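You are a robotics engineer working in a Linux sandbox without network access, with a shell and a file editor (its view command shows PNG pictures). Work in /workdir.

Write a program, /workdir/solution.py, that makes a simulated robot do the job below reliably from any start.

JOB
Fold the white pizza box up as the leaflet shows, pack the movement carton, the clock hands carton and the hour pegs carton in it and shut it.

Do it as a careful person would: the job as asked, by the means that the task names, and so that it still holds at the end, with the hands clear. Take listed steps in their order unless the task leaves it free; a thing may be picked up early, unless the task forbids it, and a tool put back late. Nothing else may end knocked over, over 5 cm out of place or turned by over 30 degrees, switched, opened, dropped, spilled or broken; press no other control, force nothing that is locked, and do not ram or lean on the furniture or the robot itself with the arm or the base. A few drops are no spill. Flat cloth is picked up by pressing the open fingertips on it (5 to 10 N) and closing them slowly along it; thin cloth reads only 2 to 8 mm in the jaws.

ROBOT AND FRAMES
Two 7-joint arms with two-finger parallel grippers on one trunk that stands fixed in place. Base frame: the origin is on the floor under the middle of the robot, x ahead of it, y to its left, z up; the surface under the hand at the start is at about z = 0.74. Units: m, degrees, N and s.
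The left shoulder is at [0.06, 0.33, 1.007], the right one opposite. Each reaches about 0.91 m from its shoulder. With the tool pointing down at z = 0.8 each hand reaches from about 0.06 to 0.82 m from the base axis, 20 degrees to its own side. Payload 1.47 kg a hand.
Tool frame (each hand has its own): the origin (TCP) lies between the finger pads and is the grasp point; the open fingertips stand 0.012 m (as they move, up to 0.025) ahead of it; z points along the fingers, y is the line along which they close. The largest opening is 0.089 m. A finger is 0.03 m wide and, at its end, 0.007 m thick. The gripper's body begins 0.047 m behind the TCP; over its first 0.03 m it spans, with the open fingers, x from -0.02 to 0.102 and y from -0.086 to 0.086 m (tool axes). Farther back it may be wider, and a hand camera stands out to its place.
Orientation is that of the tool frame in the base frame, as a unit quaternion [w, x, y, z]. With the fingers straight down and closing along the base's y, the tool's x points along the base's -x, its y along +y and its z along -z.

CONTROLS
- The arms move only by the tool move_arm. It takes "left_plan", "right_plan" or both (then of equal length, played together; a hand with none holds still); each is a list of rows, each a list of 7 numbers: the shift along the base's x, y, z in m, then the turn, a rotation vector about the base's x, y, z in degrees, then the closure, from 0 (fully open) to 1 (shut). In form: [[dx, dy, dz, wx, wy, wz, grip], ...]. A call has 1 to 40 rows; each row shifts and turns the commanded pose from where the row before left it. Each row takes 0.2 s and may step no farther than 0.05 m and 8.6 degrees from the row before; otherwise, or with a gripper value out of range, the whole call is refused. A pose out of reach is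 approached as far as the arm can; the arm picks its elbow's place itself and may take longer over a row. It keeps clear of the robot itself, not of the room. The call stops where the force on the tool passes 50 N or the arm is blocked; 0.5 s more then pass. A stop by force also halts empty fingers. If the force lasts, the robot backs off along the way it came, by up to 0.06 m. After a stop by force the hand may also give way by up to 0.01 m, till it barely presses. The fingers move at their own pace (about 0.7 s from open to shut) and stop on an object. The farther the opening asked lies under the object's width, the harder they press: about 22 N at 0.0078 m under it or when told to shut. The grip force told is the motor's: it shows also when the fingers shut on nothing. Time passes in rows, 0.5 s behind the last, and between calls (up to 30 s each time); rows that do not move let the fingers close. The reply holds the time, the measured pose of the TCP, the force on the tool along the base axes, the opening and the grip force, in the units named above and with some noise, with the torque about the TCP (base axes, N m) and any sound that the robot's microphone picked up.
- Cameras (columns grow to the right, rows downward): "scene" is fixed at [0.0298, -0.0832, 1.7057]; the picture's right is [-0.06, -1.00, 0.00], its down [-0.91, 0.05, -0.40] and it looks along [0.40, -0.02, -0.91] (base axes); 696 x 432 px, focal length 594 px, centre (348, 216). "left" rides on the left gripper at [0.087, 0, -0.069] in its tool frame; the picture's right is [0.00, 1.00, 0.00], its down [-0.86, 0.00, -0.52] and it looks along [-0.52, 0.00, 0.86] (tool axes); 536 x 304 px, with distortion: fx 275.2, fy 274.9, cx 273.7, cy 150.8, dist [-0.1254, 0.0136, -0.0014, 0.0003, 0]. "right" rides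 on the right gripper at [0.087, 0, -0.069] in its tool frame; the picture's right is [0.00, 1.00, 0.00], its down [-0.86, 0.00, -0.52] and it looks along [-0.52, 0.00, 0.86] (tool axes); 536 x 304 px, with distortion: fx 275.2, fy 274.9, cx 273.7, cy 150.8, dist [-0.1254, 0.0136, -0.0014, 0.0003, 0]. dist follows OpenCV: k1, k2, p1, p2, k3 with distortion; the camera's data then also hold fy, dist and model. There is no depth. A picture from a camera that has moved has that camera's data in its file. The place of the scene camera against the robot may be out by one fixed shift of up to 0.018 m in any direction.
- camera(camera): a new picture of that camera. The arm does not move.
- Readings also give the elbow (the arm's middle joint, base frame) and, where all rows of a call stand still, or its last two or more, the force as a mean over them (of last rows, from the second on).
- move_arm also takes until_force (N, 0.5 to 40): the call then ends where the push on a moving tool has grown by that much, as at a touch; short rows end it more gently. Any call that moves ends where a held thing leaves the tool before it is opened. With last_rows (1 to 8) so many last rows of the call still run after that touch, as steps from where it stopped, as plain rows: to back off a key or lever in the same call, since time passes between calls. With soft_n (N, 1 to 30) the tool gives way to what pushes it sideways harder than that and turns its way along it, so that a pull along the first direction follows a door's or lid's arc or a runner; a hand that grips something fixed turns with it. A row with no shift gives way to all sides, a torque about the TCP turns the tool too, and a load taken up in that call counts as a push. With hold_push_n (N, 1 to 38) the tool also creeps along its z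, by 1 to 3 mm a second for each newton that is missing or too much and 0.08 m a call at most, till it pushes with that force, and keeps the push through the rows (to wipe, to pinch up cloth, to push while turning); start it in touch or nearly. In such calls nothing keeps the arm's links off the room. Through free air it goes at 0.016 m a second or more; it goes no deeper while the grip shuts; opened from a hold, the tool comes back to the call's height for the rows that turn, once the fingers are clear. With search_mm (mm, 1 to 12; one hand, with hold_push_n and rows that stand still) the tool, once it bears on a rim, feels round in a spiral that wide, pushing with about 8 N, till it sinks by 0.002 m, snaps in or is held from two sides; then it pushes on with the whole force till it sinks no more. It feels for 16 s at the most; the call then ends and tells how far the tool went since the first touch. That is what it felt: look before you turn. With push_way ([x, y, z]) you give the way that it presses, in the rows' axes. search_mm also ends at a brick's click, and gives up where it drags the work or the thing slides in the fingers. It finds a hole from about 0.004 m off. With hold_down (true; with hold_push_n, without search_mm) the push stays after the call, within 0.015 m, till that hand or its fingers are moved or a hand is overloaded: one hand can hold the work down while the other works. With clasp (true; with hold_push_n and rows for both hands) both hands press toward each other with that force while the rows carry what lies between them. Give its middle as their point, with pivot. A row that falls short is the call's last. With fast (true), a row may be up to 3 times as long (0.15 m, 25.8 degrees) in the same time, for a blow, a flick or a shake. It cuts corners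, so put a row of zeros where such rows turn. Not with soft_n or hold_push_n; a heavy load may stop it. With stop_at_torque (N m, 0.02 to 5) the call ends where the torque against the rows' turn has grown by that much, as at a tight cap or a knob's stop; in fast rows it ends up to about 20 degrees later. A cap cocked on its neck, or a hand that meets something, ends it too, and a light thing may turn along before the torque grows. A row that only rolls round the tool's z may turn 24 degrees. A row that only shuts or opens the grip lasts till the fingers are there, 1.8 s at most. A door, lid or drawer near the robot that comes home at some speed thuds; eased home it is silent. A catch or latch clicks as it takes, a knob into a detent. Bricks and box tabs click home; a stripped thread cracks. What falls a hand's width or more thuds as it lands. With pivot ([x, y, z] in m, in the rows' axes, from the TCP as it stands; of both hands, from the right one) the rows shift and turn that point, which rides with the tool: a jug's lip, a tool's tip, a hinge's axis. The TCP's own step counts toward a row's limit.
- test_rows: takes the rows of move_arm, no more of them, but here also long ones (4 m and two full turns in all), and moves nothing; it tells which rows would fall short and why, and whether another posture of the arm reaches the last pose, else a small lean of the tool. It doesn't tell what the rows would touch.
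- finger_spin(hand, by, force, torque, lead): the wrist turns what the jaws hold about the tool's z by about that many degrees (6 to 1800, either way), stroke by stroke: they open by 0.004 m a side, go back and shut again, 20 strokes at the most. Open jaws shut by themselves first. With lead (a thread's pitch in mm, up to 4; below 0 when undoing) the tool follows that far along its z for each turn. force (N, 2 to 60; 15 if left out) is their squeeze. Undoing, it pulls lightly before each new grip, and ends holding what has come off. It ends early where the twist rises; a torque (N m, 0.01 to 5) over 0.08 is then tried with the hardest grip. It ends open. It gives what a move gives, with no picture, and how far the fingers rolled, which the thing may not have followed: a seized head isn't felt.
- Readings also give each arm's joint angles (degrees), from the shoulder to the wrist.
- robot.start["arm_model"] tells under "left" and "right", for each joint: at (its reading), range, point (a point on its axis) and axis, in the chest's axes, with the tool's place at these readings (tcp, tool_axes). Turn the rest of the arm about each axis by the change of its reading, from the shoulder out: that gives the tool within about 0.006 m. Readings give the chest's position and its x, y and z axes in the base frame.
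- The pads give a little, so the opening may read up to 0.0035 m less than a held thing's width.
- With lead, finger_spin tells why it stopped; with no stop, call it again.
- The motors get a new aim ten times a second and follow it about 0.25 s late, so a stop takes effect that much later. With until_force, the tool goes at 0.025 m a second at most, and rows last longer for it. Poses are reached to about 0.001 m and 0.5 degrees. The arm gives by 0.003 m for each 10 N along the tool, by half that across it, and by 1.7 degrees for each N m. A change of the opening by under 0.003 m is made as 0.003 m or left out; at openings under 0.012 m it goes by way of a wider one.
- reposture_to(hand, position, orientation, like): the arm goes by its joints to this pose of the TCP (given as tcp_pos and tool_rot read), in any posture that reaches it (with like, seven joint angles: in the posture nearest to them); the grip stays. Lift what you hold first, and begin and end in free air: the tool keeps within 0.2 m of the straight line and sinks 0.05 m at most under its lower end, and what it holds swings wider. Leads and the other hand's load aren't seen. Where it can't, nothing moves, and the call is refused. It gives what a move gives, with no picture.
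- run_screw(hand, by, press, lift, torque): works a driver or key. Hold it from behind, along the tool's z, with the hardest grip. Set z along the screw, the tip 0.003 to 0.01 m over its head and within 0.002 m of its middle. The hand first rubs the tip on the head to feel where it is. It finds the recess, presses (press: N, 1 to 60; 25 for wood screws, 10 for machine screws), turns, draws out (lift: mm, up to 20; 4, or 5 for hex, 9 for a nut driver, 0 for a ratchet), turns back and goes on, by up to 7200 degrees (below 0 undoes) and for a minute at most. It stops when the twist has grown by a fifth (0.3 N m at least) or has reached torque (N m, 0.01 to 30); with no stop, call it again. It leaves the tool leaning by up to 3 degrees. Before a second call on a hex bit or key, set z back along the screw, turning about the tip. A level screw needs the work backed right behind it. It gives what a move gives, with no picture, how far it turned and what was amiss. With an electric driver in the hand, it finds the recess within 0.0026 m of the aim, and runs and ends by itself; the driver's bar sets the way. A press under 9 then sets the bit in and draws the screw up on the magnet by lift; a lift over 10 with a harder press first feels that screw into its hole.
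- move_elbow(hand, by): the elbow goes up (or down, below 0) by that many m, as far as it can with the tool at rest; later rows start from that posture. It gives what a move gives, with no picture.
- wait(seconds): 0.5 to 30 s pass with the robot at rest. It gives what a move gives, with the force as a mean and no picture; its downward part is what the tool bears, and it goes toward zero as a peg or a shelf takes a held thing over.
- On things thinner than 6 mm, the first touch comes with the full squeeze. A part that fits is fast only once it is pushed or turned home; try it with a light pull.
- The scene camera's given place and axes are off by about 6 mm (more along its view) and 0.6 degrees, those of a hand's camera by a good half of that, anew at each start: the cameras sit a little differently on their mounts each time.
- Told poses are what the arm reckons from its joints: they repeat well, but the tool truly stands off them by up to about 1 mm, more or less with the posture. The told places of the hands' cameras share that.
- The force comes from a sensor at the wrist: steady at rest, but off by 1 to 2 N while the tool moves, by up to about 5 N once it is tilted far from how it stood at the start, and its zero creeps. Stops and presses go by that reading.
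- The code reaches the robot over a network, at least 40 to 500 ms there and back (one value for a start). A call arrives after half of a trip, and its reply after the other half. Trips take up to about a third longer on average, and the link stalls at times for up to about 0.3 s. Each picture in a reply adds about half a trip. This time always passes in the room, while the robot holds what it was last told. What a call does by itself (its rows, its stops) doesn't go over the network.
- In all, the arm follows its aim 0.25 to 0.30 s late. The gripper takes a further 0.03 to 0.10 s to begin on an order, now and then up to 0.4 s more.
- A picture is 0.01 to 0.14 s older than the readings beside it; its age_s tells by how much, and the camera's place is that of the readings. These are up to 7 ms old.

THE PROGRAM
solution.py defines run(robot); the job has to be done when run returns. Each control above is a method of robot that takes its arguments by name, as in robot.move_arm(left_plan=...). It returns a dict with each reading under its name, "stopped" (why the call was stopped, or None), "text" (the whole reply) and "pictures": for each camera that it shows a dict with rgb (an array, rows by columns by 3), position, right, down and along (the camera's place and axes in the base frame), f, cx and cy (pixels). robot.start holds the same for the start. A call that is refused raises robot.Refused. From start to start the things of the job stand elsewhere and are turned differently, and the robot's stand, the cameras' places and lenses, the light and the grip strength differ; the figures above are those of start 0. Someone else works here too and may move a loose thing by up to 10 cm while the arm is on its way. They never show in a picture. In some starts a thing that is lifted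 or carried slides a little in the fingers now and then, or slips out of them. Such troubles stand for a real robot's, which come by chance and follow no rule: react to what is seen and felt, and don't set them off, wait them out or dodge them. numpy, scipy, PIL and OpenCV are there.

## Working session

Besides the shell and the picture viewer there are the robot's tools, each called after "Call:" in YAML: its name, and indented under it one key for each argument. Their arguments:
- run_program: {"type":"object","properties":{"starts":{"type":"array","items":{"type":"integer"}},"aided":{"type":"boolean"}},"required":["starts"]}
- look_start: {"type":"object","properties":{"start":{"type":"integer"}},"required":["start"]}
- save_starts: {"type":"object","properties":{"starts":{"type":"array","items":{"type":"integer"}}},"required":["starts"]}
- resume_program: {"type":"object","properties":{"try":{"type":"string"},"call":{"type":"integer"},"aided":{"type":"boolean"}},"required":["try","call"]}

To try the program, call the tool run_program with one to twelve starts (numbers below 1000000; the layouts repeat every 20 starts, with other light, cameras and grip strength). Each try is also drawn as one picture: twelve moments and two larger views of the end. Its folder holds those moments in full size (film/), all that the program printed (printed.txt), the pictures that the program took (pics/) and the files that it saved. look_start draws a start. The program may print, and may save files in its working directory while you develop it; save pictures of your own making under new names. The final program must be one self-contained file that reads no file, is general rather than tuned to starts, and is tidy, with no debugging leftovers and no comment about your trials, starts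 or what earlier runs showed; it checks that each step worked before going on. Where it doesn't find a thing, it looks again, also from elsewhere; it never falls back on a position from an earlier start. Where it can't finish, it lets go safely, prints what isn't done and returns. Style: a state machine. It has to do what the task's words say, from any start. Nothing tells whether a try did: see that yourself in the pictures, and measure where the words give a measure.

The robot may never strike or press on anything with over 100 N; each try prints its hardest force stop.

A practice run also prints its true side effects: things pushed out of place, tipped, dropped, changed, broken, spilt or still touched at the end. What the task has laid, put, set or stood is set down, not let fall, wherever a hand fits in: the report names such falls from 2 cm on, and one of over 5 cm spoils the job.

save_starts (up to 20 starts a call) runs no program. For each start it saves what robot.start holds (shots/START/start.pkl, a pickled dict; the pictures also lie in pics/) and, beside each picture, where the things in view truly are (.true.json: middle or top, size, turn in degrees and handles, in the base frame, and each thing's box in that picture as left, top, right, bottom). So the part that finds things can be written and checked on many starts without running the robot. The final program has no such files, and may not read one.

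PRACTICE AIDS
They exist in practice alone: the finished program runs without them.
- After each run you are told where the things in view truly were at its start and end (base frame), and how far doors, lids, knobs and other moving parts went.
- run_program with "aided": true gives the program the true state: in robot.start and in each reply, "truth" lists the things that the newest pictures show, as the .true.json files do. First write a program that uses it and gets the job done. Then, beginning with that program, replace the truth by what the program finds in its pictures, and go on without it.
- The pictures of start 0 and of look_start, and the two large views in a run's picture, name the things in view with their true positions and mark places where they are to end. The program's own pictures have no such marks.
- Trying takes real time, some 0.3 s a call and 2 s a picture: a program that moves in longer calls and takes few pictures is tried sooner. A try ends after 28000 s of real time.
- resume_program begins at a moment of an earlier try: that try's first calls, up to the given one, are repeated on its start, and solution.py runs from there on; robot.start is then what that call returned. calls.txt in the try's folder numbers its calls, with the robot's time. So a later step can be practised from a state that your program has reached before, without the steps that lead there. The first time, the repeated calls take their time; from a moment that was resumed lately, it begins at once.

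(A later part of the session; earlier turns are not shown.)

```bash
cd /workdir; ls; ls src dev; wc -l src/*; ls runs | tail -20
```

```text
dev
pics
runs
shots
solution.py
src
start0
v
dev:
base.py
build.py
comp.py
e1.py
e2.py
e3.py
e4.py
ed.py
edges.json
geo0.py
hook.py
last.sh
lib.py
log.sh
mk.sh
mock.py
ops.py
plan.py
poses.json
rect.py
relook.py
sheet.py
top.py
v1.py
v2.py
x_a.py
x_gap.py
x_go.py
x_lid.py
x_scoop.py

src:
a_geometry.py
b_box.py
c_arm.py
d_vision.py
e_scene.py
f_hand.py
g_plan.py
h_folds.py
i_job.py
  119 src/a_geometry.py
  117 src/b_box.py
   54 src/c_arm.py
  215 src/d_vision.py
  161 src/e_scene.py
  178 src/f_hand.py
  169 src/g_plan.py
  333 src/h_folds.py
  518 src/i_job.py
 1864 total
069_start7
070_start0
071_start0
071_start11
071_start7
072_start7
073_start7
074_start7
075_start7
076_start7
077_start7
078_start7
079_start20
079_start22
079_start24
079_start25
079_start26
079_start29
079_start31
079_start34
```

```bash
cd /workdir; cat src/a_geometry.py src/b_box.py src/c_arm.py
```

```text
"""Fold the pizza box as its leaflet shows, pack the three cartons in it and shut it.

Lengths are in mm, angles in degrees, forces in N. World axes are the robot's base axes with
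z = 0 on the table. Box axes start under the middle of the box's base: x points to the far
side, y to the front wall. A place is (x, y, yaw) on the table.
"""
import itertools
import math
import re
from collections import namedtuple

import cv2
import numpy as np
from scipy.optimize import least_squares
from scipy.spatial.transform import Rotation

X, Y, Z = np.eye(3)
TABLE = np.array([0.0, 0.0, 740.0])
FULL_OPENING = 88.8


class Trouble(Exception):
    """A step did not go as meant; the hands back off and look again."""


# ---------------------------------------------------------------- geometry

def vec(*values):
    return np.array(values, float)


def unit(a):
    return a / (np.linalg.norm(a, axis=-1, keepdims=True) + 1e-12)


def dot(a, b):
    return np.sum(a * b, axis=-1)


def cos(angle):
    return math.cos(math.radians(angle))


def sin(angle):
    return math.sin(math.radians(angle))


def wrap(angle, period=360):
    return (angle + period / 2) % period - period / 2


def heading(angle):
    return vec(cos(angle), sin(angle), 0)


def ramp(x, xs, ys):
    return float(np.interp(x, xs, ys))


def turn(axis, angle):
    """Rotation matrix about a unit axis."""
    k = np.array([[0, -axis[2], axis[1]], [axis[2], 0, -axis[0]], [-axis[1], axis[0], 0]])
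    return np.eye(3) + sin(angle) * k + (1 - cos(angle)) * k @ k


def turn_by(rotation_vector):
    return turn(unit(rotation_vector), np.linalg.norm(rotation_vector))


def turn_of(matrix):
    return Rotation.from_matrix(matrix).as_rotvec(degrees=True)


def to_world(place, points):
    return points @ turn(Z, place[2]).T + vec(place[0], place[1], 0)


def to_local(place, points):
    return (points - vec(place[0], place[1], 0)) @ turn(Z, place[2])


def finger_reach(opening):
    """How far the fingertips stand ahead of the TCP: the fingers swing on 55 mm links."""
    return np.sqrt(55 ** 2 - (opening / 2 - 9) ** 2) - 29.9


def tool_axes(camera, toward=X, lean=0):
    """Fingers down with the camera on the given side, then the wrist leant toward a side."""
    upright = np.column_stack([camera, np.cross(-Z, camera), -Z])
    return turn(np.cross(Z, toward), lean) @ upright


class Pose(namedtuple("Pose", "tcp axes opening")):
    """Where a hand is aimed, and how wide its fingers are asked to be."""

    @classmethod
    def of_tip(cls, at, axes, opening, point=(0, 0, 0)):
        """The pose that puts a point of the fingertips' plane (tool axes) at a spot."""
        return cls(vec(*at) - axes @ (vec(*point) + Z * finger_reach(opening)), axes, opening)

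    def tip(self, point=(0, 0, 0)):
        return self.tcp + self.axes @ (vec(*point) + Z * finger_reach(self.opening))

    def shifted(self, by):
        return self._replace(tcp=self.tcp + by)

    def opened(self, opening):
        return self._replace(opening=opening)

    def turned(self, rotation, point):
        return Pose.of_tip(self.tip(point), rotation @ self.axes, self.opening, point)

    def in_world(self, place):
        return Pose(to_world(place, self.tcp), turn(Z, place[2]) @ self.axes, self.opening)

    def in_local(self, place):
        return Pose(to_local(place, self.tcp), turn(Z, -place[2]) @ self.axes, self.opening)


# ---------------------------------------------------------------- the box's shape

HALF_CARD = 1.5
Panel = namedtuple("Panel", "parent hinge out outline cuts")


def make_panels():
    """Panels of the flat blank, parents first. An outline is convex; its first edge is the
    hinge, and cuts lists the edges that are cut rather than creased."""
    panels = {}

    def add(name, parent, out, outline, cuts):
        points = np.array([(x, y, HALF_CARD) for x, y in outline])
        panels[name] = Panel(parent, (points[0] + points[1]) / 2, out, points, cuts)

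    def strip(y0, half0, y1, half1):
        return [(-half0, y0), (half0, y0), (half1, y1), (-half1, y1)]

    add("base", None, Y, strip(-91.6, 96.5, 91.5, 96.5), ())
    add("front wall", "base", Y, strip(91.5, 96.5, 140.5, 96.5), (1, 3))
    add("wall top", "front wall", Y, strip(140.5, 94.3, 147.6, 94.3), ())
    add("inner wall", "wall top", Y, strip(147.6, 93.8, 192.8, 91), (1, 2, 3))
    add("back wall", "base", -Y, strip(-91.6, 96.5, -140.7, 96.5), (1, 3))
    add("lid", "back wall", -Y, strip(-140.7, 92, -314, 92), ())
    add("flap", "lid", -Y, strip(-314, 86, -354, 75), (1, 2, 3))
    for side, s in (("far", 1), ("near", -1)):
        def mirrored(*outline):
            return [(s * x, y) for x, y in outline]
        add(f"{side} side", "base", s * X,
            mirrored((96.5, -88), (96.5, 88), (145.5, 88), (145.5, -88)), (2,))
        add(f"{side} front ear", f"{side} side", Y,
            mirrored((99, 88), (143.4, 88), (143.4, 129), (134, 146.7), (99, 146.7)), (1, 2, 3, 4))
        add(f"{side} back ear", f"{side} side", -Y,
            mirrored((99, -88), (143.4, -88), (143.4, -129), (134, -146.7), (99, -146.7)),
            (1, 2, 3, 4))
        add(f"{side} wing", "lid", s * X,
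            mirrored((92, -148), (92, -307), (131.4, -292), (131.4, -191), (120, -170), (107, -155)),
            (1, 2, 3, 4, 5))
    return panels


PANELS = make_panels()
NAMES = list(PANELS)


def outline_tables():
    """Each panel's edges as half planes, and evenly spread sample points along them."""
    most = max(len(panel.outline) for panel in PANELS.values())
    normals, limits = np.zeros((len(NAMES), most, 3)), np.full((len(NAMES), most), 1e6)
    samples = []
    for i, panel in enumerate(PANELS.values()):
        for k, (a, b) in enumerate(zip(panel.outline, np.roll(panel.outline, -1, 0))):
            out = unit(np.cross(b - a, Z))
            out *= np.sign(out @ (a - panel.outline.mean(0)))
            normals[i, k], limits[i, k] = out, out @ a
            count = int(np.linalg.norm(b - a) / 6)
            samples += [(i, a + (b - a) * j / count, out, k in panel.cuts) for j in range(1, count)]
    panels, points, outs, cuts = map(np.array, zip(*samples))
    tabs = (points[:, 1] > 192) & (abs(abs(points[:, 0]) - 53) < 17)
    return normals, limits, panels, points + np.outer(tabs, 3.2 * Y), outs, cuts


EDGE_NORMALS, EDGE_LIMITS, SAMPLE_PANEL, SAMPLE_POINT, SAMPLE_OUT, SAMPLE_CUT = outline_tables()


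class Box:
    """The box as it is believed to be: its place and the angle of each crease."""

    def __init__(self, place, angles=None):
        self.place = vec(*place)
        self.angles = dict.fromkeys(NAMES[1:], 0.0) | (angles or {})

    def but(self, angles=(), place=None):
        return Box(self.place if place is None else place, self.angles | dict(angles))

    def frames(self):
        """Per panel, the turn and shift that take flat blank coordinates to the world."""
        frames = {"base": (turn(Z, self.place[2]), vec(*self.place[:2], 0))}
        for name, angle in self.angles.items():
            panel = PANELS[name]
            axes, origin = frames[panel.parent]
            fold = turn(np.cross(panel.out, Z), angle)
            frames[name] = (axes @ fold, origin + axes @ (panel.hinge - fold @ panel.hinge))
        return tuple(map(np.array, zip(*frames.values())))

    def points(self, panels=SAMPLE_PANEL, flat=SAMPLE_POINT):
        axes, origins = self.frames()
        return np.einsum("nij,nj->ni", axes[panels], flat) + origins[panels]

    def differs_from(self, other):
        gaps = np.linalg.norm(self.points() - other.points(), axis=1)
        return np.sum(gaps > 12) > 5

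    def outlines(self):
        return [panel.outline @ axes.T + origin
                for panel, axes, origin in zip(PANELS.values(), *self.frames())]

    def hits(self, eye, targets, grow=0.0):
        """For each ray and panel, how far beyond its target the ray meets the panel (or inf)."""
        axes, origins = self.frames()
        start = np.einsum("pji,pj->pi", axes, eye - origins)[:, None]
        ways = unit(targets - eye) @ axes
        far = (HALF_CARD - start[..., 2]) / (ways[..., 2] + 1e-9)
        spots = start + far[..., None] * ways
        inside = (spots @ EDGE_NORMALS.transpose(0, 2, 1) < EDGE_LIMITS[:, None] + grow).all(-1)
        return np.where(inside & (far > 0), far - np.linalg.norm(targets - eye, axis=1), np.inf).T

    def distance(self, points):
        """Roughly how far each point is from the nearest panel that stands up."""
        axes, origins = self.frames()
        standing = [outline[:, 2].max() > 12 for outline in self.outlines()]
        flat = (points.reshape(1, -1, 3) - origins[:, None]) @ axes
        beside = (flat @ EDGE_NORMALS.transpose(0, 2, 1) - EDGE_LIMITS[:, None]).max(-1).clip(0)
        gaps = np.hypot(beside, flat[..., 2] - HALF_CARD)[standing]
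        return gaps.min(0, initial=1e3).reshape(points.shape[:-1])


# ---------------------------------------------------------------- the arms' shape and reach

UPPER_ARM, FOREARM, FOREARM_BEND = 297.7, 351.1, 12.75
WRIST_BACK, WRIST_ASIDE = 247, 76
HAND_BALLS = np.array([(0, 28, -92, 38), (0, -28, -92, 38), (0, 0, -135, 44), (0, 0, -185, 44),
                       (0, 0, -235, 48), (90, 0, -80, 30), (55, 0, -120, 24)], float)
FINGER_BALLS = np.array([(4, -8, 17), (6, -30, 18), (10, -52, 18), (28, -74, 20)], float)
RADII = np.concatenate([FINGER_BALLS[:, 2], FINGER_BALLS[:, 2], HAND_BALLS[:, 3],
                        [45, 54, 46, 46, 48, 52, 56, 62]])
FINGERS, CAMERA_BALL, HAND = 8, 13, 15


def arm_posture(shoulder, tcp, axes, most_roll=145):
    """Wrist and elbow of an arm with its elbow up, the roll of its last joint, and the mm by
    which the arm is from being stretched, folded up or bent too far at the wrist."""
    along = axes[..., 2]
    back = tcp - WRIST_BACK * along
    across = unit(np.cross(Z, back - shoulder))
    aside = unit(np.cross(across, along))
    wrist = back + WRIST_ASIDE * aside
    span = np.linalg.norm(wrist - shoulder, axis=-1)
    way = unit(wrist - shoulder)
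    ahead = np.clip((span ** 2 + UPPER_ARM ** 2 - FOREARM ** 2) / (2 * span), -UPPER_ARM, UPPER_ARM)
    up = unit(Z - way * way[..., 2:])
    elbow = shoulder + way * ahead[..., None] + up * np.sqrt(UPPER_ARM ** 2 - ahead ** 2)[..., None]
    forearm = unit(wrist - elbow)
    bend = np.degrees(np.arctan2(-dot(forearm, aside), dot(forearm, along))) + FOREARM_BEND
    roll = np.degrees(np.arctan2(-dot(aside, axes[..., 1]), -dot(aside, axes[..., 0])))
    slack = np.minimum.reduce([UPPER_ARM + FOREARM - 8 - span, span - 160, 2 * (most_roll - abs(roll)),
                               2 * (bend + 25), np.linalg.norm((wrist - shoulder)[..., :2], axis=-1) - 140])
    return wrist, elbow, roll, slack


def arm_balls(tcp, axes, opening, wrist, elbow):
    """Centres of the balls (see RADII) that stand for fingers, hand, camera, wrist and forearm."""
    opening = np.asarray(opening, float)[..., None]
    aside, ahead = opening / 2 + FINGER_BALLS[:, 0], finger_reach(opening) + FINGER_BALLS[:, 1]
    fingers = [np.stack([0 * aside, s * aside, ahead], -1) for s in (1, -1)]
    hand = np.broadcast_to(HAND_BALLS[:, :3], opening.shape[:-1] + (len(HAND_BALLS), 3))
    local = np.concatenate([*fingers, hand], -2)
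    motor = wrist + 50 * unit(np.cross(axes[..., 2], wrist - tcp))
    shares = np.linspace(0, 1, len(RADII) - HAND - 1)[:, None]
    forearm = wrist[..., None, :] * (1 - shares) + elbow[..., None, :] * shares
    return np.concatenate([tcp[..., None, :] + local @ np.swapaxes(axes, -1, -2), motor[..., None, :], forearm], -2)


def arm_gap(balls, others):
    """Least gap between two arms, for every pairing of their postures."""
    a, b = balls.reshape(-1, 3), others.reshape(-1, 3)
    squares = dot(a, a)[:, None] + dot(b, b) - 2 * a @ b.T
    gaps = np.sqrt(squares.clip(0)).reshape(-1, len(RADII), len(b) // len(RADII), len(RADII))
    return (gaps - RADII[:, None, None] - RADII).min((1, 3))
```

```bash
cd /workdir; cat src/d_vision.py src/e_scene.py
```

```text
# ---------------------------------------------------------------- pictures

WOOD = vec(1, 0.81, 0.62)


class View:
    """One picture of a hand camera. All pictures of that camera share its mount: its error
    against the hand (a shift and a turn in camera axes), then the arm's error in x and y."""

    def __init__(self, picture, mount, balls, around=None):
        self.rgb = picture["rgb"].astype(np.float32)
        self.mount = mount
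        self.position = vec(*picture["position"]) * 1000 - TABLE
        self.axes = np.array([picture[key] for key in ("right", "down", "along")])
        self.focal = vec(picture["f"], picture.get("fy", picture["f"]))
        self.centre = vec(picture["cx"], picture["cy"])
        self.dist = vec(*picture.get("dist", [0] * 5))
        self.clear = self.clear_of(balls, around)
        self.table_edge = around.edge if around else 0
        self.red = self.rgb[..., 0].copy()
        self.rgb /= self.colour_cast()
        self.pale = self.rgb[..., 2] - np.float32(WOOD[2]) * self.red

    def colour_cast(self):
        """The colour of white in this picture, judged by the wood, which is its brownest part."""
        lit = self.rgb[(self.red > 50) & (self.clear > 0)][::7]
        shares = lit[:, 1:] / lit[:, :1]
        brown = shares[(shares[:, 1] < 0.76) & (shares[:, 0] > 0.65) & (shares[:, 0] < 0.92)]
        wood = np.median(brown, 0) if len(brown) > 300 else WOOD[1:]
        return np.float32([1, *(wood / WOOD[1:])])

    def clear_of(self, balls, around):
        """1 where neither the robot nor the leaflet stands in the picture."""
        height, width = self.rgb.shape[:2]
        pixels = np.mgrid[1.5:width:4, 1.5:height:4].T
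        rays = unit(self.rays(pixels.reshape(-1, 2)))
        offsets, radii = balls[:, :3] - self.position, balls[:, 3]
        ahead = rays @ offsets.T
        outside = np.linalg.norm(offsets, axis=1) > radii + 5
        hidden = ((dot(offsets, offsets) - ahead ** 2 < radii ** 2) & (ahead > 0) & outside).any(1)
        if around:
            hidden |= around.leaflet_hit(self.position, rays)
        small = cv2.erode((~hidden).reshape(pixels.shape[:2]).astype(np.float32), np.ones((3, 3)))
        clear = cv2.resize(small, (width, height), interpolation=cv2.INTER_NEAREST)
        clear[:4] = clear[-4:] = clear[:, :4] = clear[:, -4:] = 0
        return clear

    @property
    def eye(self):
        return self.position + self.mount[:3] @ self.axes + vec(*self.mount[6:], 0)

    def has_table_behind(self, points):
        sight = points - self.eye
        x, y, _ = (self.eye + sight * self.eye[2] / np.maximum(-sight[:, 2:], 1e-3)).T
        return (x > self.table_edge) & (x < 1000) & (abs(y) < 700)

    def rays(self, pixels):
        flat = cv2.undistortPoints(((pixels - self.centre) / self.focal)[:, None], np.eye(3), self.dist)
        return np.column_stack([flat[:, 0], np.ones(len(pixels))]) @ turn_by(self.mount[3:6]) @ self.axes

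    def project(self, points):
        """Pixels of world points; those far outside the view come out far outside the picture."""
        seen = (points - self.eye) @ (turn_by(self.mount[3:6]) @ self.axes).T
        depth = np.maximum(seen[..., 2], 1e-3)
        x, y = np.clip(seen[..., 0] / depth, -1.8, 1.8), np.clip(seen[..., 1] / depth, -1.8, 1.8)
        k1, k2, p1, p2, k3 = self.dist
        r2 = x * x + y * y
        gain = np.where(r2 < 3, 1 + k1 * r2 + k2 * r2 ** 2 + k3 * r2 ** 3, 2)
        return self.centre + self.focal * np.stack(
            [x * gain + 2 * p1 * x * y + p2 * (r2 + 2 * x * x),
             y * gain + p1 * (r2 + 2 * y * y) + 2 * p2 * x * y], -1)


def sample(image, pixels):
    """Values of an image at a table of pixels; 0 outside."""
    if not pixels.size:
        return np.zeros(pixels.shape[:-1] + image.shape[2:])
    return cv2.remap(image, pixels.astype(np.float32), None, cv2.INTER_LINEAR)


# ---------------------------------------------------------------- fitting the box to pictures

Edges = namedtuple("Edges", "panels flat pixels normals")


def expected_edges(view, box):
    """Points of the box's outline where this view should show white card next to brown: cut
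    edges, and creases against the table. Normals point from the white to the brown."""
    axes = box.frames()[0][SAMPLE_PANEL]
    face, out = axes[:, :, 2], np.einsum("nij,nj->ni", axes, SAMPLE_OUT)
    sight = box.points() - view.eye
    pixel = np.linalg.norm(sight, axis=1) / view.focal[0]
    sight = unit(sight)
    across = unit(np.cross(sight, np.cross(face, out)))
    cut_shows = SAMPLE_CUT & (dot(out, sight) < 0) & (abs(dot(face, across)) * 2 * HALF_CARD > 1.5 * pixel)
    toward_eye = -np.sign(dot(face, sight))
    rows = np.concatenate([np.arange(len(face)), np.flatnonzero(cut_shows)])
    sides = np.concatenate([toward_eye, -toward_eye[cut_shows]])
    panels, cut_shows, across, pixel = SAMPLE_PANEL[rows], cut_shows[rows], across[rows], pixel[rows, None]
    flat = SAMPLE_POINT[rows] + Z * HALF_CARD * sides[:, None]
    points = box.points(panels, flat)
    brown = across * np.sign(np.where(cut_shows, -sides * dot(face[rows], across),
                                      dot(out[rows], across)))[:, None]
    pixels = view.project(points)
    keep = (sample(view.clear, pixels[None])[0] > 0.99) & (cut_shows | view.has_table_behind(points))
    panels, flat, points, pixels, brown, pixel, cut_shows = (
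        a[keep] for a in (panels, flat, points, pixels, brown, pixel, cut_shows))
    blocked = box.hits(view.eye, points, grow=2)
    blocked[np.arange(len(panels)), panels] = np.inf
    keep = ((blocked.min(1) > -1) & np.isfinite(box.hits(view.eye, points - brown * 4 * pixel).min(1))
            & (cut_shows | np.isinf(box.hits(view.eye, points + brown * 4 * pixel).min(1))))
    tangents = view.project(points + np.cross(brown, unit(points - view.eye))) - pixels
    normals = unit(tangents[:, ::-1] * (1, -1))
    normals *= np.sign(dot(normals, view.project(points + brown) - pixels))[:, None]
    return Edges(panels[keep], flat[keep], pixels[keep], normals[keep])


def match_edges(view, edges, reach):
    """How many pixels along its normal each expected edge is seen, and whether it is seen."""
    steps = np.arange(-reach - 3, reach + 3.25, 0.5)
    lines = edges.pixels[:, None] + steps[:, None] * edges.normals[:, None]
    aside = (edges.normals[:, ::-1] * (1.5, -1.5))[:, None]
    pale = sum(sample(view.pale, lines + k * aside) for k in (-1, 0, 1)) / 3
    white = sum(pale[:, k:len(steps) - 10 + k] for k in range(4)) / 4
    brown = sum(pale[:, 10 - k:len(steps) - k] for k in range(4)) / 4
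    steps, rows = steps[5:-5], np.arange(len(lines))
    drop = (white - brown) * (sample(view.clear, lines[:, 5:-5]) > 0.99)
    best = (drop * np.exp(-0.5 * (steps / (reach + 1)) ** 2))[:, 1:-1].argmax(1) + 1
    before, peak, after = (drop[rows, best + k] for k in (-1, 0, 1))
    finer = np.clip((after - before) / np.maximum(2 * (2 * peak - before - after), 1e-3), -1, 1)
    red = sample(view.red, lines)[rows, best]
    seen = (peak > 3 + 0.08 * red) & (peak > 0.35 * white[rows, best]) & (peak >= 0.97 * np.maximum(before, after))
    return steps[best] + 0.5 * finer, seen


def edge_tally(views, box, reach=1.5):
    """Per panel, how many edge points the views should show and how many they do."""
    expected, found = np.zeros((2, len(NAMES)))
    for view in views:
        edges = expected_edges(view, box)
        np.add.at(expected, edges.panels, 1)
        np.add.at(found, edges.panels, match_edges(view, edges, reach)[1])
    return expected, found


def fit_box(views, box, doubts, reaches=(12, 7, 4, 2.5, 2.5), drift=30, mounts=()):
    """The box that fits the views best, and how unsure its place and angles remain. doubts says
    by how many degrees creases may differ from the belief, drift by how many mm the place may.
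    Given mounts are fitted too."""
    names = list(doubts)
    known = 3 + len(names)
    prior = np.concatenate([box.place, [box.angles[name] for name in names], np.zeros(8 * len(mounts))])
    sigma = np.concatenate([[drift, drift, drift / 3], list(doubts.values()), [4, 4, 6, 0.4, 0.4, 0.4, 1, 1] * len(mounts)])
    values = np.concatenate([prior[:known], *mounts])

    def guess(values):
        for mount, part in zip(mounts, values[known:].reshape(-1, 8)):
            mount[:] = part
        return box.but(zip(names, values[3:known]), values[:3])

    def misses(values):
        trial = guess(values)
        return np.concatenate([dot(view.project(trial.points(edges.panels, edges.flat)) - edges.pixels,
                                   edges.normals) - offsets for view, edges, offsets in matches])

    for reach in reaches:
        matches = []
        for view in views:
            edges = expected_edges(view, guess(values))
            offsets, seen = match_edges(view, edges, reach)
            matches.append((view, Edges(*(a[seen] for a in edges)), offsets[seen]))
        miss = misses(values)
        slopes = np.column_stack([(misses(values + 0.01 * e) - miss) / 0.01 for e in np.eye(len(values))])
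        step = np.zeros(len(values))
        for scale in (reach, reach / 2, reach / 4, reach / 4):
            weights = 0.2 / (1 + ((miss + slopes @ step) / max(scale, 0.7)) ** 2) ** 2
            stiffness = (slopes.T * weights) @ slopes + np.diag(sigma ** -2.0)
            step = np.linalg.solve(stiffness, (prior - values) / sigma ** 2 - (slopes.T * weights) @ miss)
        values = values + step
    spread = np.sqrt(np.diag(np.linalg.inv(stiffness)))
    return guess(values), dict(zip(["x", "y", "yaw", *names], spread))


def agreement(views, box):
    """Grows with every expected edge that the views show and falls with every one they lack."""
    expected, found = edge_tally(views, box, 2.5)
    return found.sum() - 0.4 * expected.sum()


def share_seen(views, box):
    expected, found = edge_tally(views, box, 2.5)
    return found.sum() / max(expected.sum(), 30)


def read_box(views, box, guesses):
    """The box as the views show it, near where it was and with its creases as they were or as
    in one of the guesses, and its lead over the guesses that differ much from it. None if the
    views do not show it there."""
    doubts = ({name: 3 for name, angle in box.angles.items() if angle}
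              | {name: 8 for guess in guesses for name in guess})
    best, score = None, -np.inf
    for drift, reaches, need in ((1.6, (5, 3), 0), (30, (10, 6, 3), 5), (30, (28, 18, 10, 6, 3), 5)):
        placed = fit_box(views, box, {}, reaches, drift)[0]
        start = placed if need else box
        likely = sorted((placed.but(guess) for guess in [{}, *guesses]), key=lambda guess: -agreement(views, guess))
        for guess in likely[:3]:
            fit = fit_box(views, start.but(guess.angles), doubts, (5, 3, 2.5), 2 if need else drift)[0]
            if agreement(views, fit) - need > score:
                best, score = fit, agreement(views, fit) - need
        if share_seen(views, best) > 0.85:
            break
    if share_seen(views, best) < 0.55:
        return None, 0
    rivals = [agreement(views, rival) for rival in map(best.but, guesses) if rival.differs_from(best)]
    return best, agreement(views, best) - max(rivals, default=-np.inf)
# ---------------------------------------------------------------- the table and what is on it

CELL = 4.0
MAP_CORNER = vec(60, -900)
MAP_POINTS = np.dstack([*np.mgrid[60:1000:CELL, -900:700:CELL], np.zeros((235, 400))])
LEAFLET_HALF, LEAFLET_HEIGHT, LEAFLET_DEPTH, LEAFLET_LEAN = 210, 265, 195, 27
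CLUTTER_HEIGHT = 36


def cells(points):
    """Map pixels (column, row) of world points."""
    return ((points[..., :2] - MAP_CORNER) / CELL)[..., ::-1]


def table_map(views):
    """Seen from above: 1 where something lies, -1 where any view shows bare wood, else 0."""
    wood, seen = np.zeros((2, *MAP_POINTS.shape[:2]), bool)
    for view in views:
        pixels = view.project(MAP_POINTS)
        clear, rgb = sample(view.clear, pixels) > 0.99, sample(view.rgb, pixels)
        red, green = rgb[..., 0], rgb[..., 1]
        wood |= clear & (sample(view.pale, pixels) < 0.17 * red) & (green > 0.7 * red) & (red > 25)
        seen |= clear
    return np.where(wood, -1, seen).astype(np.float32)


def near_edge(covered):
    """The x at which the wood begins."""
    wood = (covered[:, abs(MAP_POINTS[0, :, 1]) < 500] < 0).mean(1)
    begins = np.convolve(wood, np.repeat([1, -1], 8), "valid")[:90].argmax() + 7.5
    return MAP_CORNER[0] + CELL * begins


def stencil(outlines, shape, shift=0):
    mask = np.zeros(shape, np.uint8)
    for outline in outlines:
        corners = np.round((cells(outline) + shift) * 16).astype(np.int32)
        cv2.fillConvexPoly(mask, cv2.convexHull(corners), 1, shift=4)
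    return mask


def best_place(covered, outlines, yaws, unknown=()):
    """Score (up to 2) and place at which outlines fit the map best: covered inside, bare
    around. Nothing counts within the unknown outlines."""
    half = int(max(np.linalg.norm(outline[:, :2], axis=1).max() for outline in outlines) / CELL) + 6
    padded, shape = np.pad(covered, half), (2 * half + 1,) * 2
    shift = half - cells(np.zeros(3))
    best = (-np.inf, None)
    for yaw in yaws:
        inside, left_out = (stencil([to_world((0, 0, yaw), outline) for outline in group], shape, shift)
                            for group in (outlines, unknown))
        around = cv2.dilate(inside, np.ones((9, 9))) & ~inside & ~left_out
        pattern = (inside / inside.sum() - around / around.sum()).astype(np.float32)
        _, score, _, (column, row) = cv2.minMaxLoc(cv2.matchTemplate(padded, pattern, cv2.TM_CCORR))
        if score > best[0]:
            best = (score, vec(*MAP_POINTS[row, column, :2], wrap(yaw)))
    return best


def rectangle(x0, x1, half):
    return np.array([(x0, -half, 0), (x1, -half, 0), (x1, half, 0), (x0, half, 0)], float)


def find_box(views, box):
    """The box, folded as believed, wherever it lies now; None if it is not in the views."""
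    covered = table_map(views)
    covered[MAP_POINTS[..., 0] < near_edge(covered)] = 0
    score, place = best_place(covered, box.but(place=(0, 0, 0)).outlines(), range(0, 360, 3))
    return box.but(place=place) if score > 1.1 else None


class Surroundings:
    """What hands and box have to keep clear of: table edge, leaflet and low things."""

    def __init__(self, views, box):
        covered = table_map(views)
        self.edge = near_edge(covered)
        own = cv2.dilate(stencil(box.outlines(), covered.shape), np.ones((5, 5))) > 0
        covered[own | (MAP_POINTS[..., 0] < self.edge + 8)] = -1
        score, self.leaflet = best_place(covered, [rectangle(0, 40, LEAFLET_HALF)], np.arange(-30, 31, 1.5),
                                         unknown=[rectangle(20, 80, LEAFLET_HALF + 40)])
        if score < 1.3:
            raise Trouble("the leaflet is not in view")
        clutter = cv2.morphologyEx((covered > 0).astype(np.uint8), cv2.MORPH_OPEN, np.ones((3, 3)))
        clutter = cv2.morphologyEx(clutter, cv2.MORPH_CLOSE, np.ones((13, 13)))
        self.free = CELL * (cv2.distanceTransform(1 - clutter, cv2.DIST_L2, 5) - 0.5)

    def leaflet_hit(self, eye, rays):
        start, ways = to_local(self.leaflet, eye), rays @ turn(Z, self.leaflet[2])
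        face = vec(-cos(LEAFLET_LEAN), 0, sin(LEAFLET_LEAN))
        far = -(start @ face) / (ways @ face - 1e-9)
        _, aside, height = (start + far[:, None] * ways).T
        return (far > 0) & (abs(aside) < LEAFLET_HALF) & (height > 0) & (height < LEAFLET_HEIGHT)

    def room(self, points):
        """How far points are from the leaflet and from the low things."""
        depth, aside, height = np.moveaxis(to_local(self.leaflet, points), -1, 0)
        face = height * sin(LEAFLET_LEAN) - depth * cos(LEAFLET_LEAN)
        beyond = np.stack([face, abs(aside) - LEAFLET_HALF, height - LEAFLET_HEIGHT, depth - LEAFLET_DEPTH])
        leaflet = np.linalg.norm(beyond.clip(0), axis=0) + np.minimum(beyond.max(0), 0)
        column, row = np.moveaxis(np.round(cells(points)).astype(int), -1, 0)
        free = self.free[row.clip(0, self.free.shape[0] - 1), column.clip(0, self.free.shape[1] - 1)]
        return leaflet, np.hypot(free.clip(0), (height - CLUTTER_HEIGHT).clip(0))


# ---------------------------------------------------------------- the cartons

Carton = namedtuple("Carton", "name size channel spot")
CARTONS = [Carton("movement carton", vec(58, 58, 22), 2, vec(30, 33, 90)),
           Carton("clock hands carton", vec(105, 32, 16), 0, vec(-57, -4, 90)),
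           Carton("hour pegs carton", vec(75, 42, 18), 1, vec(30, -40, 0))]
Sighting = namedtuple("Sighting", "place floor misfit")
WAYS_ROUND = np.array([heading(angle)[:2] for angle in range(0, 360, 10)])


def carton_corners(carton, place, floor):
    corners = np.array(list(itertools.product((-0.5, 0.5), (-0.5, 0.5), (0, 1)))) * carton.size
    return to_world(place, corners) + floor * Z


def carton_outlines(view, carton):
    """Outlines (pixels) of the whole patches of the carton's colour that carry a pale label."""
    rgb = cv2.GaussianBlur(view.rgb, (0, 0), 0.7) + 3
    red, green, blue = np.moveaxis(rgb, -1, 0)
    mask = [(red > 1.5 * green) & (red > 1.5 * blue),
            (green > 1.18 * red) & (green > 1.11 * blue),
            (blue > 1.3 * red) & (blue > 1.13 * green)][carton.channel] & (rgb.max(-1) > 22)
    mask = cv2.morphologyEx(mask.astype(np.uint8), cv2.MORPH_CLOSE, np.ones((3, 3)))
    outlines = []
    for contour in cv2.findContours(mask, cv2.RETR_EXTERNAL, cv2.CHAIN_APPROX_SIMPLE)[0]:
        hull = cv2.convexHull(contour)
        inside = cv2.fillConvexPoly(np.zeros_like(mask), hull, 1) > 0
        if inside.sum() > 300 and view.clear[inside].min() > 0:
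            label = inside & (mask == 0) & (rgb.min(-1) > 0.6 * rgb.max(-1))
            if label.sum() > 0.12 * inside.sum():
                outlines.append(hull[:, 0].astype(float))
    return outlines


def fit_carton(view, carton, outline, floor):
    """Where the carton lies flat on a floor of that height if the outline is its own."""
    reaches = (outline @ WAYS_ROUND.T).max(0) + 0.5
    rays = view.rays(outline)
    seen = view.eye + rays * ((floor + 0.6 * carton.size[2] - view.eye[2]) / rays[:, 2:])
    (x, y), (length, width), yaw = cv2.minAreaRect(seen[:, :2].astype(np.float32))

    def misses(values):
        corners, blur = view.project(carton_corners(carton, values[:3], floor)), values[3]
        return np.append((corners @ WAYS_ROUND.T).max(0) - reaches - blur, 3 * (blur - 0.7))

    fit = least_squares(misses, [x, y, yaw + 90 * (width > length), 0.7], loss="soft_l1")
    return Sighting(fit.x[:3], floor, np.sqrt(np.mean(fit.fun ** 2)))


def find_carton(views, carton, floors=(0, 3, 12)):
    """The best sighting of a carton lying flat, or None."""
    sightings = [fit_carton(view, carton, outline, floor) for view in views
                 for outline in carton_outlines(view, carton) for floor in floors]
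    return min((s for s in sightings if s.misfit < 2.5), key=lambda s: s.misfit, default=None)
```

```bash
cd /workdir; cat src/f_hand.py src/g_plan.py
```

```text
# ---------------------------------------------------------------- moving a hand

JOINT_STIFFNESS = vec(1500, 1500, 1000, 1000, 1000, 800, 800)
TOOL_GIVE = vec(0.15, 0.15, 0.3)


class Hand:
    """One arm. play() takes poses in world axes; everything else is in the box's axes."""

    def __init__(self, job, name):
        self.job, self.name = job, name
        self.model = job.robot.start["arm_model"][name]
        self.chest = vec(*job.robot.start["chest position"]) * 1000 - TABLE
        self.shoulder = self.chest + vec(*self.model["point"][1]) * 1000
        self.side = np.sign(self.shoulder[1])
        self.mount = np.zeros(8)
        self.opening = min(self.told.opening, FULL_OPENING)
        self.holding = False

    def reading(self, key):
        return np.array(self.job.reply[f"{self.name}_{key}"], float)

    @property
    def told(self):
        axes = Rotation.from_quat(np.roll(self.reading("tool_rot"), -1)).as_matrix()
        return Pose(self.reading("tcp_pos") * 1000 - TABLE, axes, float(self.reading("width")) * 1000)

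    @property
    def now(self):
        return self.told.shifted(vec(*self.mount[6:], 0))

    def is_near(self, pose):
        return (np.linalg.norm(pose.tcp - self.now.tcp) < 12 and pose.opening == self.opening
                and np.linalg.norm(turn_of(pose.axes @ self.now.axes.T)) < 4)

    def grips(self, width):
        return abs(self.told.opening - width) < 5 and self.reading("grasp_force") > 4

    def joints(self):
        """A point on each joint's axis and that axis, as the arm stands."""
        axes, origin, points, ways = np.eye(3), self.chest, [], []
        for angle, at, point, axis in zip(self.reading("joint angles"), self.model["at"],
                                          np.array(self.model["point"]) * 1000, unit(np.array(self.model["axis"]))):
            points.append(axes @ point + origin)
            ways.append(axes @ axis)
            axes = axes @ turn(axis, angle - at)
            origin = points[-1] - axes @ point
        return np.array(points), np.array(ways)

    def balls(self):
        points = self.joints()[0]
        return arm_balls(*self.now, points[5], points[3])

    def roll(self):
        aside = (self.joints()[0][5] - self.now.tcp) @ self.now.axes
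        return math.degrees(math.atan2(-aside[1], -aside[0]))

    def bearing(self, point):
        return math.degrees(math.atan2(point[1] - self.shoulder[1], point[0] - self.shoulder[0]))

    def compliance(self):
        """The mm that the tool gives for each N on it, in world axes."""
        points, ways = self.joints()
        levers, axes = np.cross(ways, self.now.tip() - points).T, self.now.axes
        return 1.05 * ((levers / JOINT_STIFFNESS) @ levers.T / 1000 + (axes * TOOL_GIVE) @ axes.T)

    def world_aim(self):
        """The commanded pose: where the tool would stand if nothing pushed it."""
        force = self.reading("force")
        bend = self.compliance() @ force if np.linalg.norm(force) > 1.6 else 0
        return self.now.shifted(-bend).opened(self.opening)

    def play(self, poses, step=40, swing=8, start=None, carrying=False, **options):
        """Move through poses in rows of at most step mm and swing degrees, as steps from start if
        that is given. True if the move ended at a touch that was asked for."""
        last, rows = start or self.world_aim(), []
        for pose in poses:
            shift, rotation = pose.tcp - last.tcp, turn_of(pose.axes @ last.axes.T)
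            count = max(1, math.ceil(max(np.linalg.norm(shift) / step, np.linalg.norm(rotation) / swing) - 1e-6))
            grip = np.clip(1 - pose.opening / FULL_OPENING, 0, 1)
            rows += [[*map(float, [*shift / count / 1000, *rotation / count, grip])]] * count
            last = pose
        self.opening, self.holding = last.opening, options.get("hold_down", False)
        while rows:
            reply = self.job.call("move_arm", **{f"{self.name}_plan": rows[:40]}, **options)
            stopped = reply["stopped"] or ""
            for key in reply:
                if "out of reach" in key:
                    self.job.planner.wariness += 15 * ("other arm" in reply[key])
                    raise Trouble(f"the {self.name} hand fell short in {reply[key]}")
            if "as was asked" in stopped:
                return True
            if stopped and (carrying or "left the tool" not in stopped):
                raise Trouble(stopped)
            rows = rows[int(re.search(r"row (\d+)", stopped).group(1)) if stopped else 40:]
        return False

    @property
    def place(self):
        return self.job.box.place

    @property
    def pose(self):
        return self.now.in_local(self.place)

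    @property
    def aim(self):
        return self.world_aim().in_local(self.place)

    @property
    def force(self):
        return self.reading("force") @ turn(Z, self.place[2])

    def give(self, force):
        axes = turn(Z, self.place[2])
        return axes.T @ self.compliance() @ axes @ force

    def move(self, poses, start=None, push=None, **options):
        """Move through poses; with push, the hand also creeps on till it pushes with that force."""
        if push is not None:
            options.update(hold_push_n=float(np.linalg.norm(push)),
                           push_way=[*map(float, turn(Z, self.place[2]) @ unit(push))])
        return self.play([pose.in_world(self.place) for pose in poses],
                         start=start and start.in_world(self.place), **options)

    def shift(self, by, **options):
        return self.move([self.aim.shifted(by)], **options)

    def lower_to(self, pose):
        """Come down to a pose that should be in free air, ready to stop on anything in the way."""
        for _ in range(2):
            if not self.move([pose], step=10, until_force=6):
                return
        raise Trouble(f"the {self.name} hand met something on its way down")

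    def touch_down(self, pose, force=3, step=3):
        """Feel for the surface that the hand should meet at a pose. A moving arm may read a force
        in free air, so a touch well above the pose only counts if it comes again and again."""
        for _ in range(4):
            if not self.move([pose.shifted(-9 * Z)], step=step, until_force=force):
                raise Trouble(f"the {self.name} hand felt nothing under it")
            if self.pose.tcp[2] < pose.tcp[2] + 2:
                return
        raise Trouble(f"the {self.name} hand met something on its way down")

    def come_down_on(self, pose):
        self.move([withdrawn(pose, 65)])
        self.lower_to(withdrawn(pose, 18))
        self.touch_down(pose, force=4, step=4)

    def hold(self, pose, force):
        """Press the box down with the fingertips and keep pressing."""
        self.come_down_on(pose)
        way = -unit(self.give(Z))
        self.move([self.aim] * 4, push=-force * way[2] * way, hold_down=True)

    def lift_off(self):
        """Take the push off before drawing back, so that nothing is dragged along."""
        pose = self.now.opened(self.opening)
        self.play([pose, pose, pose.shifted(8 * Z), withdrawn(pose.shifted(8 * Z))])

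    def retreat(self):
        """Let go of whatever the hand was doing, and take it up out of the way."""
        if self.holding:
            self.lift_off()
        elif self.now.tip()[2] < HOVER - 10:
            pose = self.now.opened(self.opening)
            if self.opening < self.now.opening - 3:
                pose = pose.opened(min(self.now.opening + 12, FULL_OPENING))
                self.play([pose] * 3)
            self.play([raised(pose)], step=15)

    def view(self):
        picture = self.job.robot.camera(camera=self.name)["pictures"][self.name]
        balls = np.vstack([np.column_stack([hand.balls(), RADII]) for hand in self.job.hands])
        return View(picture, self.mount, balls, self.job.around)


# ---------------------------------------------------------------- choosing hands, places and routes

AMPLE = 24
HOVER = 125
Choice = namedtuple("Choice", "hand poses cost detail")
Plan = namedtuple("Plan", "score margin place work hold")


def raised(pose, height=HOVER):
    return pose.shifted(Z * max(0, height - pose.tip()[2]))


def withdrawn(pose, height=HOVER):
    """A pose drawn back along the fingers till their tips are that high."""
    return pose.shifted(pose.axes[:, 2] / pose.axes[2, 2] * max(0, height - pose.tip()[2]))


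def sweep(start, goal, twist):
    """Poses from start to goal that roll about the tool's axis by about that twist."""
    tilt = np.cross(start.axes[:, 2], goal.axes[:, 2])
    angle = math.degrees(math.atan2(np.linalg.norm(tilt), start.axes[:, 2] @ goal.axes[:, 2]))
    rest = (turn(unit(tilt), angle) @ start.axes).T @ goal.axes
    twist += wrap(math.degrees(math.atan2(rest[1, 0], rest[0, 0])) - twist)
    count = math.ceil(max(np.linalg.norm(goal.tcp - start.tcp) / 45, math.hypot(angle, twist) / 7.9, 1))
    return [Pose(start.tcp + (goal.tcp - start.tcp) * share,
                 turn(unit(tilt), angle * share) @ start.axes @ turn(Z, twist * share), goal.opening)
            for share in np.arange(1, count + 1) / count]


class Planner:
    """Judges poses by their margin: the mm by which they keep clear of limits and obstacles."""

    def __init__(self, job):
        self.job = job
        self.wariness = 0  # further mm that the arms keep between them

    def margins(self, hand, poses, places=np.zeros((1, 3)), passing=False):
        """For poses in box axes, at each place of the box: margins, and the arm's balls."""
        turns = np.array([turn(Z, yaw) for yaw in places[:, 2]])
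        tcps, axes, openings = map(np.array, zip(*poses))
        tcps = tcps @ turns.transpose(0, 2, 1) + (places * (1, 1, 0))[:, None]
        axes = turns[:, None] @ axes
        wrist, elbow, _, slack = arm_posture(hand.shoulder, tcps, axes, 180 if passing else 145)
        balls = arm_balls(tcps, axes, np.broadcast_to(openings, slack.shape), wrist, elbow)
        gaps = [np.linalg.norm((balls - other.shoulder)[..., :2], axis=-1) - 65 for other in self.job.hands]
        gaps = [np.where(np.arange(len(RADII)) < HAND, gap, 1e3) for gap in gaps]
        if self.job.around:
            leaflet, low = self.job.around.room(balls)
            on_table = np.where(balls[..., 2] < 15, balls[..., 0] - self.job.around.edge + 20, 1e3)
            gaps += [leaflet, low + 14, on_table]
        return np.minimum(slack + 20 * passing, (np.minimum.reduce(gaps) - RADII).min(-1)), balls

    def reach(self, hand, poses):
        """The margin of poses in world axes, whatever lies on the table."""
        tcps, axes, _ = map(np.array, zip(*poses))
        return arm_posture(hand.shoulder, tcps, axes)[3].min()

    def clearance(self, hand, pose):
        """The margin of a pose in world axes, with the other hand where it is."""
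        margins, balls = self.margins(hand, [pose])
        return min(margins.min(), *(arm_gap(balls, other.balls()).min() for other in self.job.hands if other is not hand))

    def margins_of(self, choices, places):
        return np.column_stack([self.margins(c.hand, c.poses, places)[0].min(1) for c in choices])

    def best_at(self, place, works, holds):
        """The best way to work, and to hold with the other hand, with the box at this place."""
        best = Plan(-np.inf, -np.inf, place, None, None)
        for worker in self.job.hands:
            options = [hold for hold in holds if hold.hand is not worker]
            if options:
                poses = [pose for hold in options for pose in hold.poses]
                held, held_balls = self.margins(options[0].hand, poses, place[None])
                held, costs = held.reshape(len(options), -1).min(1), vec(*(hold.cost for hold in options))
                held_balls = held_balls.reshape(len(options), -1, len(RADII), 3)
            for work in (work for work in works if work.hand is worker):
                margin, balls = self.margins(worker, work.poses, place[None])
                margin, hold, cost = min(margin.min(), AMPLE), None, work.cost
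                if holds:
                    useful = np.flatnonzero(np.minimum(held, margin) - costs - cost > best.score) if options else []
                    if not len(useful):
                        continue
                    gaps = 0.7 * (arm_gap(held_balls[useful], balls).reshape(len(useful), -1).min(1) - self.wariness)
                    both = np.minimum(np.minimum(held[useful], gaps), margin)
                    k = (both - costs[useful]).argmax()
                    margin, hold, cost = both[k], options[useful[k]], cost + costs[useful[k]]
                if margin - cost > best.score:
                    best = Plan(margin - cost, margin, place, work, hold)
        return best

    def free_places(self):
        """Places to which the box can slide straight without meeting anything or tipping."""
        box, around = self.job.box, self.job.around
        outline = box.but(place=(0, 0, 0)).points()[::3]

        def room(place):
            leaflet, low = around.room(to_world(place, outline))
            return min(leaflet.min(), low.min())

        least = min(room(box.place) - 1, 6)
        places = []
        for place in itertools.product(np.arange(110, 310, 15) + around.edge, range(-380, 60, 20), range(-24, 25, 8)):
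            change = place - box.place
            change[2] = wrap(change[2])
            if (to_world(place, -140 * Y)[0] > around.edge + 90 and room(place) > 12
                    and all(room(box.place + share * change) > least for share in (0.1, 0.25, 0.5, 0.75))):
                places.append(place)
        return np.array(places).reshape(-1, 3)

    def best(self, works, holds):
        """The best plan, with the box where it lies if that is good enough."""
        here = self.job.box.place
        best = self.best_at(here, works, holds)
        places = self.free_places() if best.margin < 8 else []
        if len(places):
            trouble = 6 + np.linalg.norm((places - here) * (1, 1, 3), axis=1) / 40
            bounds = (self.margins_of(works, places).clip(max=AMPLE) - [w.cost for w in works]).max(1) - trouble
            for i in np.argsort(-bounds)[:250]:
                if bounds[i] <= best.score or best.margin > 18:
                    break
                plan = self.best_at(places[i], works, holds)
                if plan.score - trouble[i] > best.score:
                    best = plan._replace(score=plan.score - trouble[i])
        return best

    def route(self, hand, start, roll, goal, other_balls):
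        """Margin and poses of the best way from start to goal, high over the box."""
        tallest = max(outline[:, 2].max() for outline in self.job.box.outlines()) if self.job.box else 0
        height = max(HOVER - 15, tallest + 40)
        first, last = raised(start, height), raised(goal, height)
        twist = roll - arm_posture(hand.shoulder, *last[:2])[2]
        routes = [sweep(first, last, twist)]
        for via in (vec(400, last.tcp[1], height + 70), vec(420, hand.side * 300, height + 90)):
            there, turned = (Pose(via, turn(Z, hand.bearing(via) - hand.bearing(end.tcp)) @ end.axes, end.opening)
                             for end in (first, last))
            routes.append(sweep(first, there, 0) + sweep(there, turned, twist) + sweep(turned, last, 0))
        judged = []
        for cost, poses in enumerate(routes):
            poses = [first, *poses, goal]
            margins, balls = self.margins(hand, poses, passing=True)
            margin = min(margins.min(), arm_gap(balls, other_balls).min(), AMPLE)
            judged.append((margin - 5 * cost, poses))
        return max(judged, key=lambda entry: entry[0])

    def routes(self, goals):
        """Moves, one hand at a time, that bring hands to their goals (world axes); a hand that is
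        in the way goes aside first."""
        left, right = self.job.hands
        rests = {hand: self.job.rest_pose(hand) for hand in self.job.hands if not hand.holding}
        best = (-np.inf, [])
        for aside in ([], [left], [right], [left, right], [right, left]):
            if best[0] > 10 or any(hand not in rests for hand in aside):
                continue
            for order in itertools.permutations(goals):
                state = {hand: (hand.world_aim(), hand.roll(), hand.balls()) for hand in self.job.hands}
                score, moves = AMPLE, []
                for hand, goal in [(hand, rests[hand]) for hand in aside] + [(hand, goals[hand]) for hand in order]:
                    margin, poses = self.route(hand, *state[hand][:2], goal, state[right if hand is left else left][2])
                    wrist, elbow, roll, _ = arm_posture(hand.shoulder, *goal[:2])
                    state[hand] = (goal, roll, arm_balls(*goal, wrist, elbow))
                    score = min(score, margin)
                    moves.append((hand, poses))
                if score - 2 * len(aside) > best[0]:
                    best = (score - 2 * len(aside), moves)
        if best[0] < -30:
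            raise Trouble("there is no clear way for the hands")
        return best[1]
```

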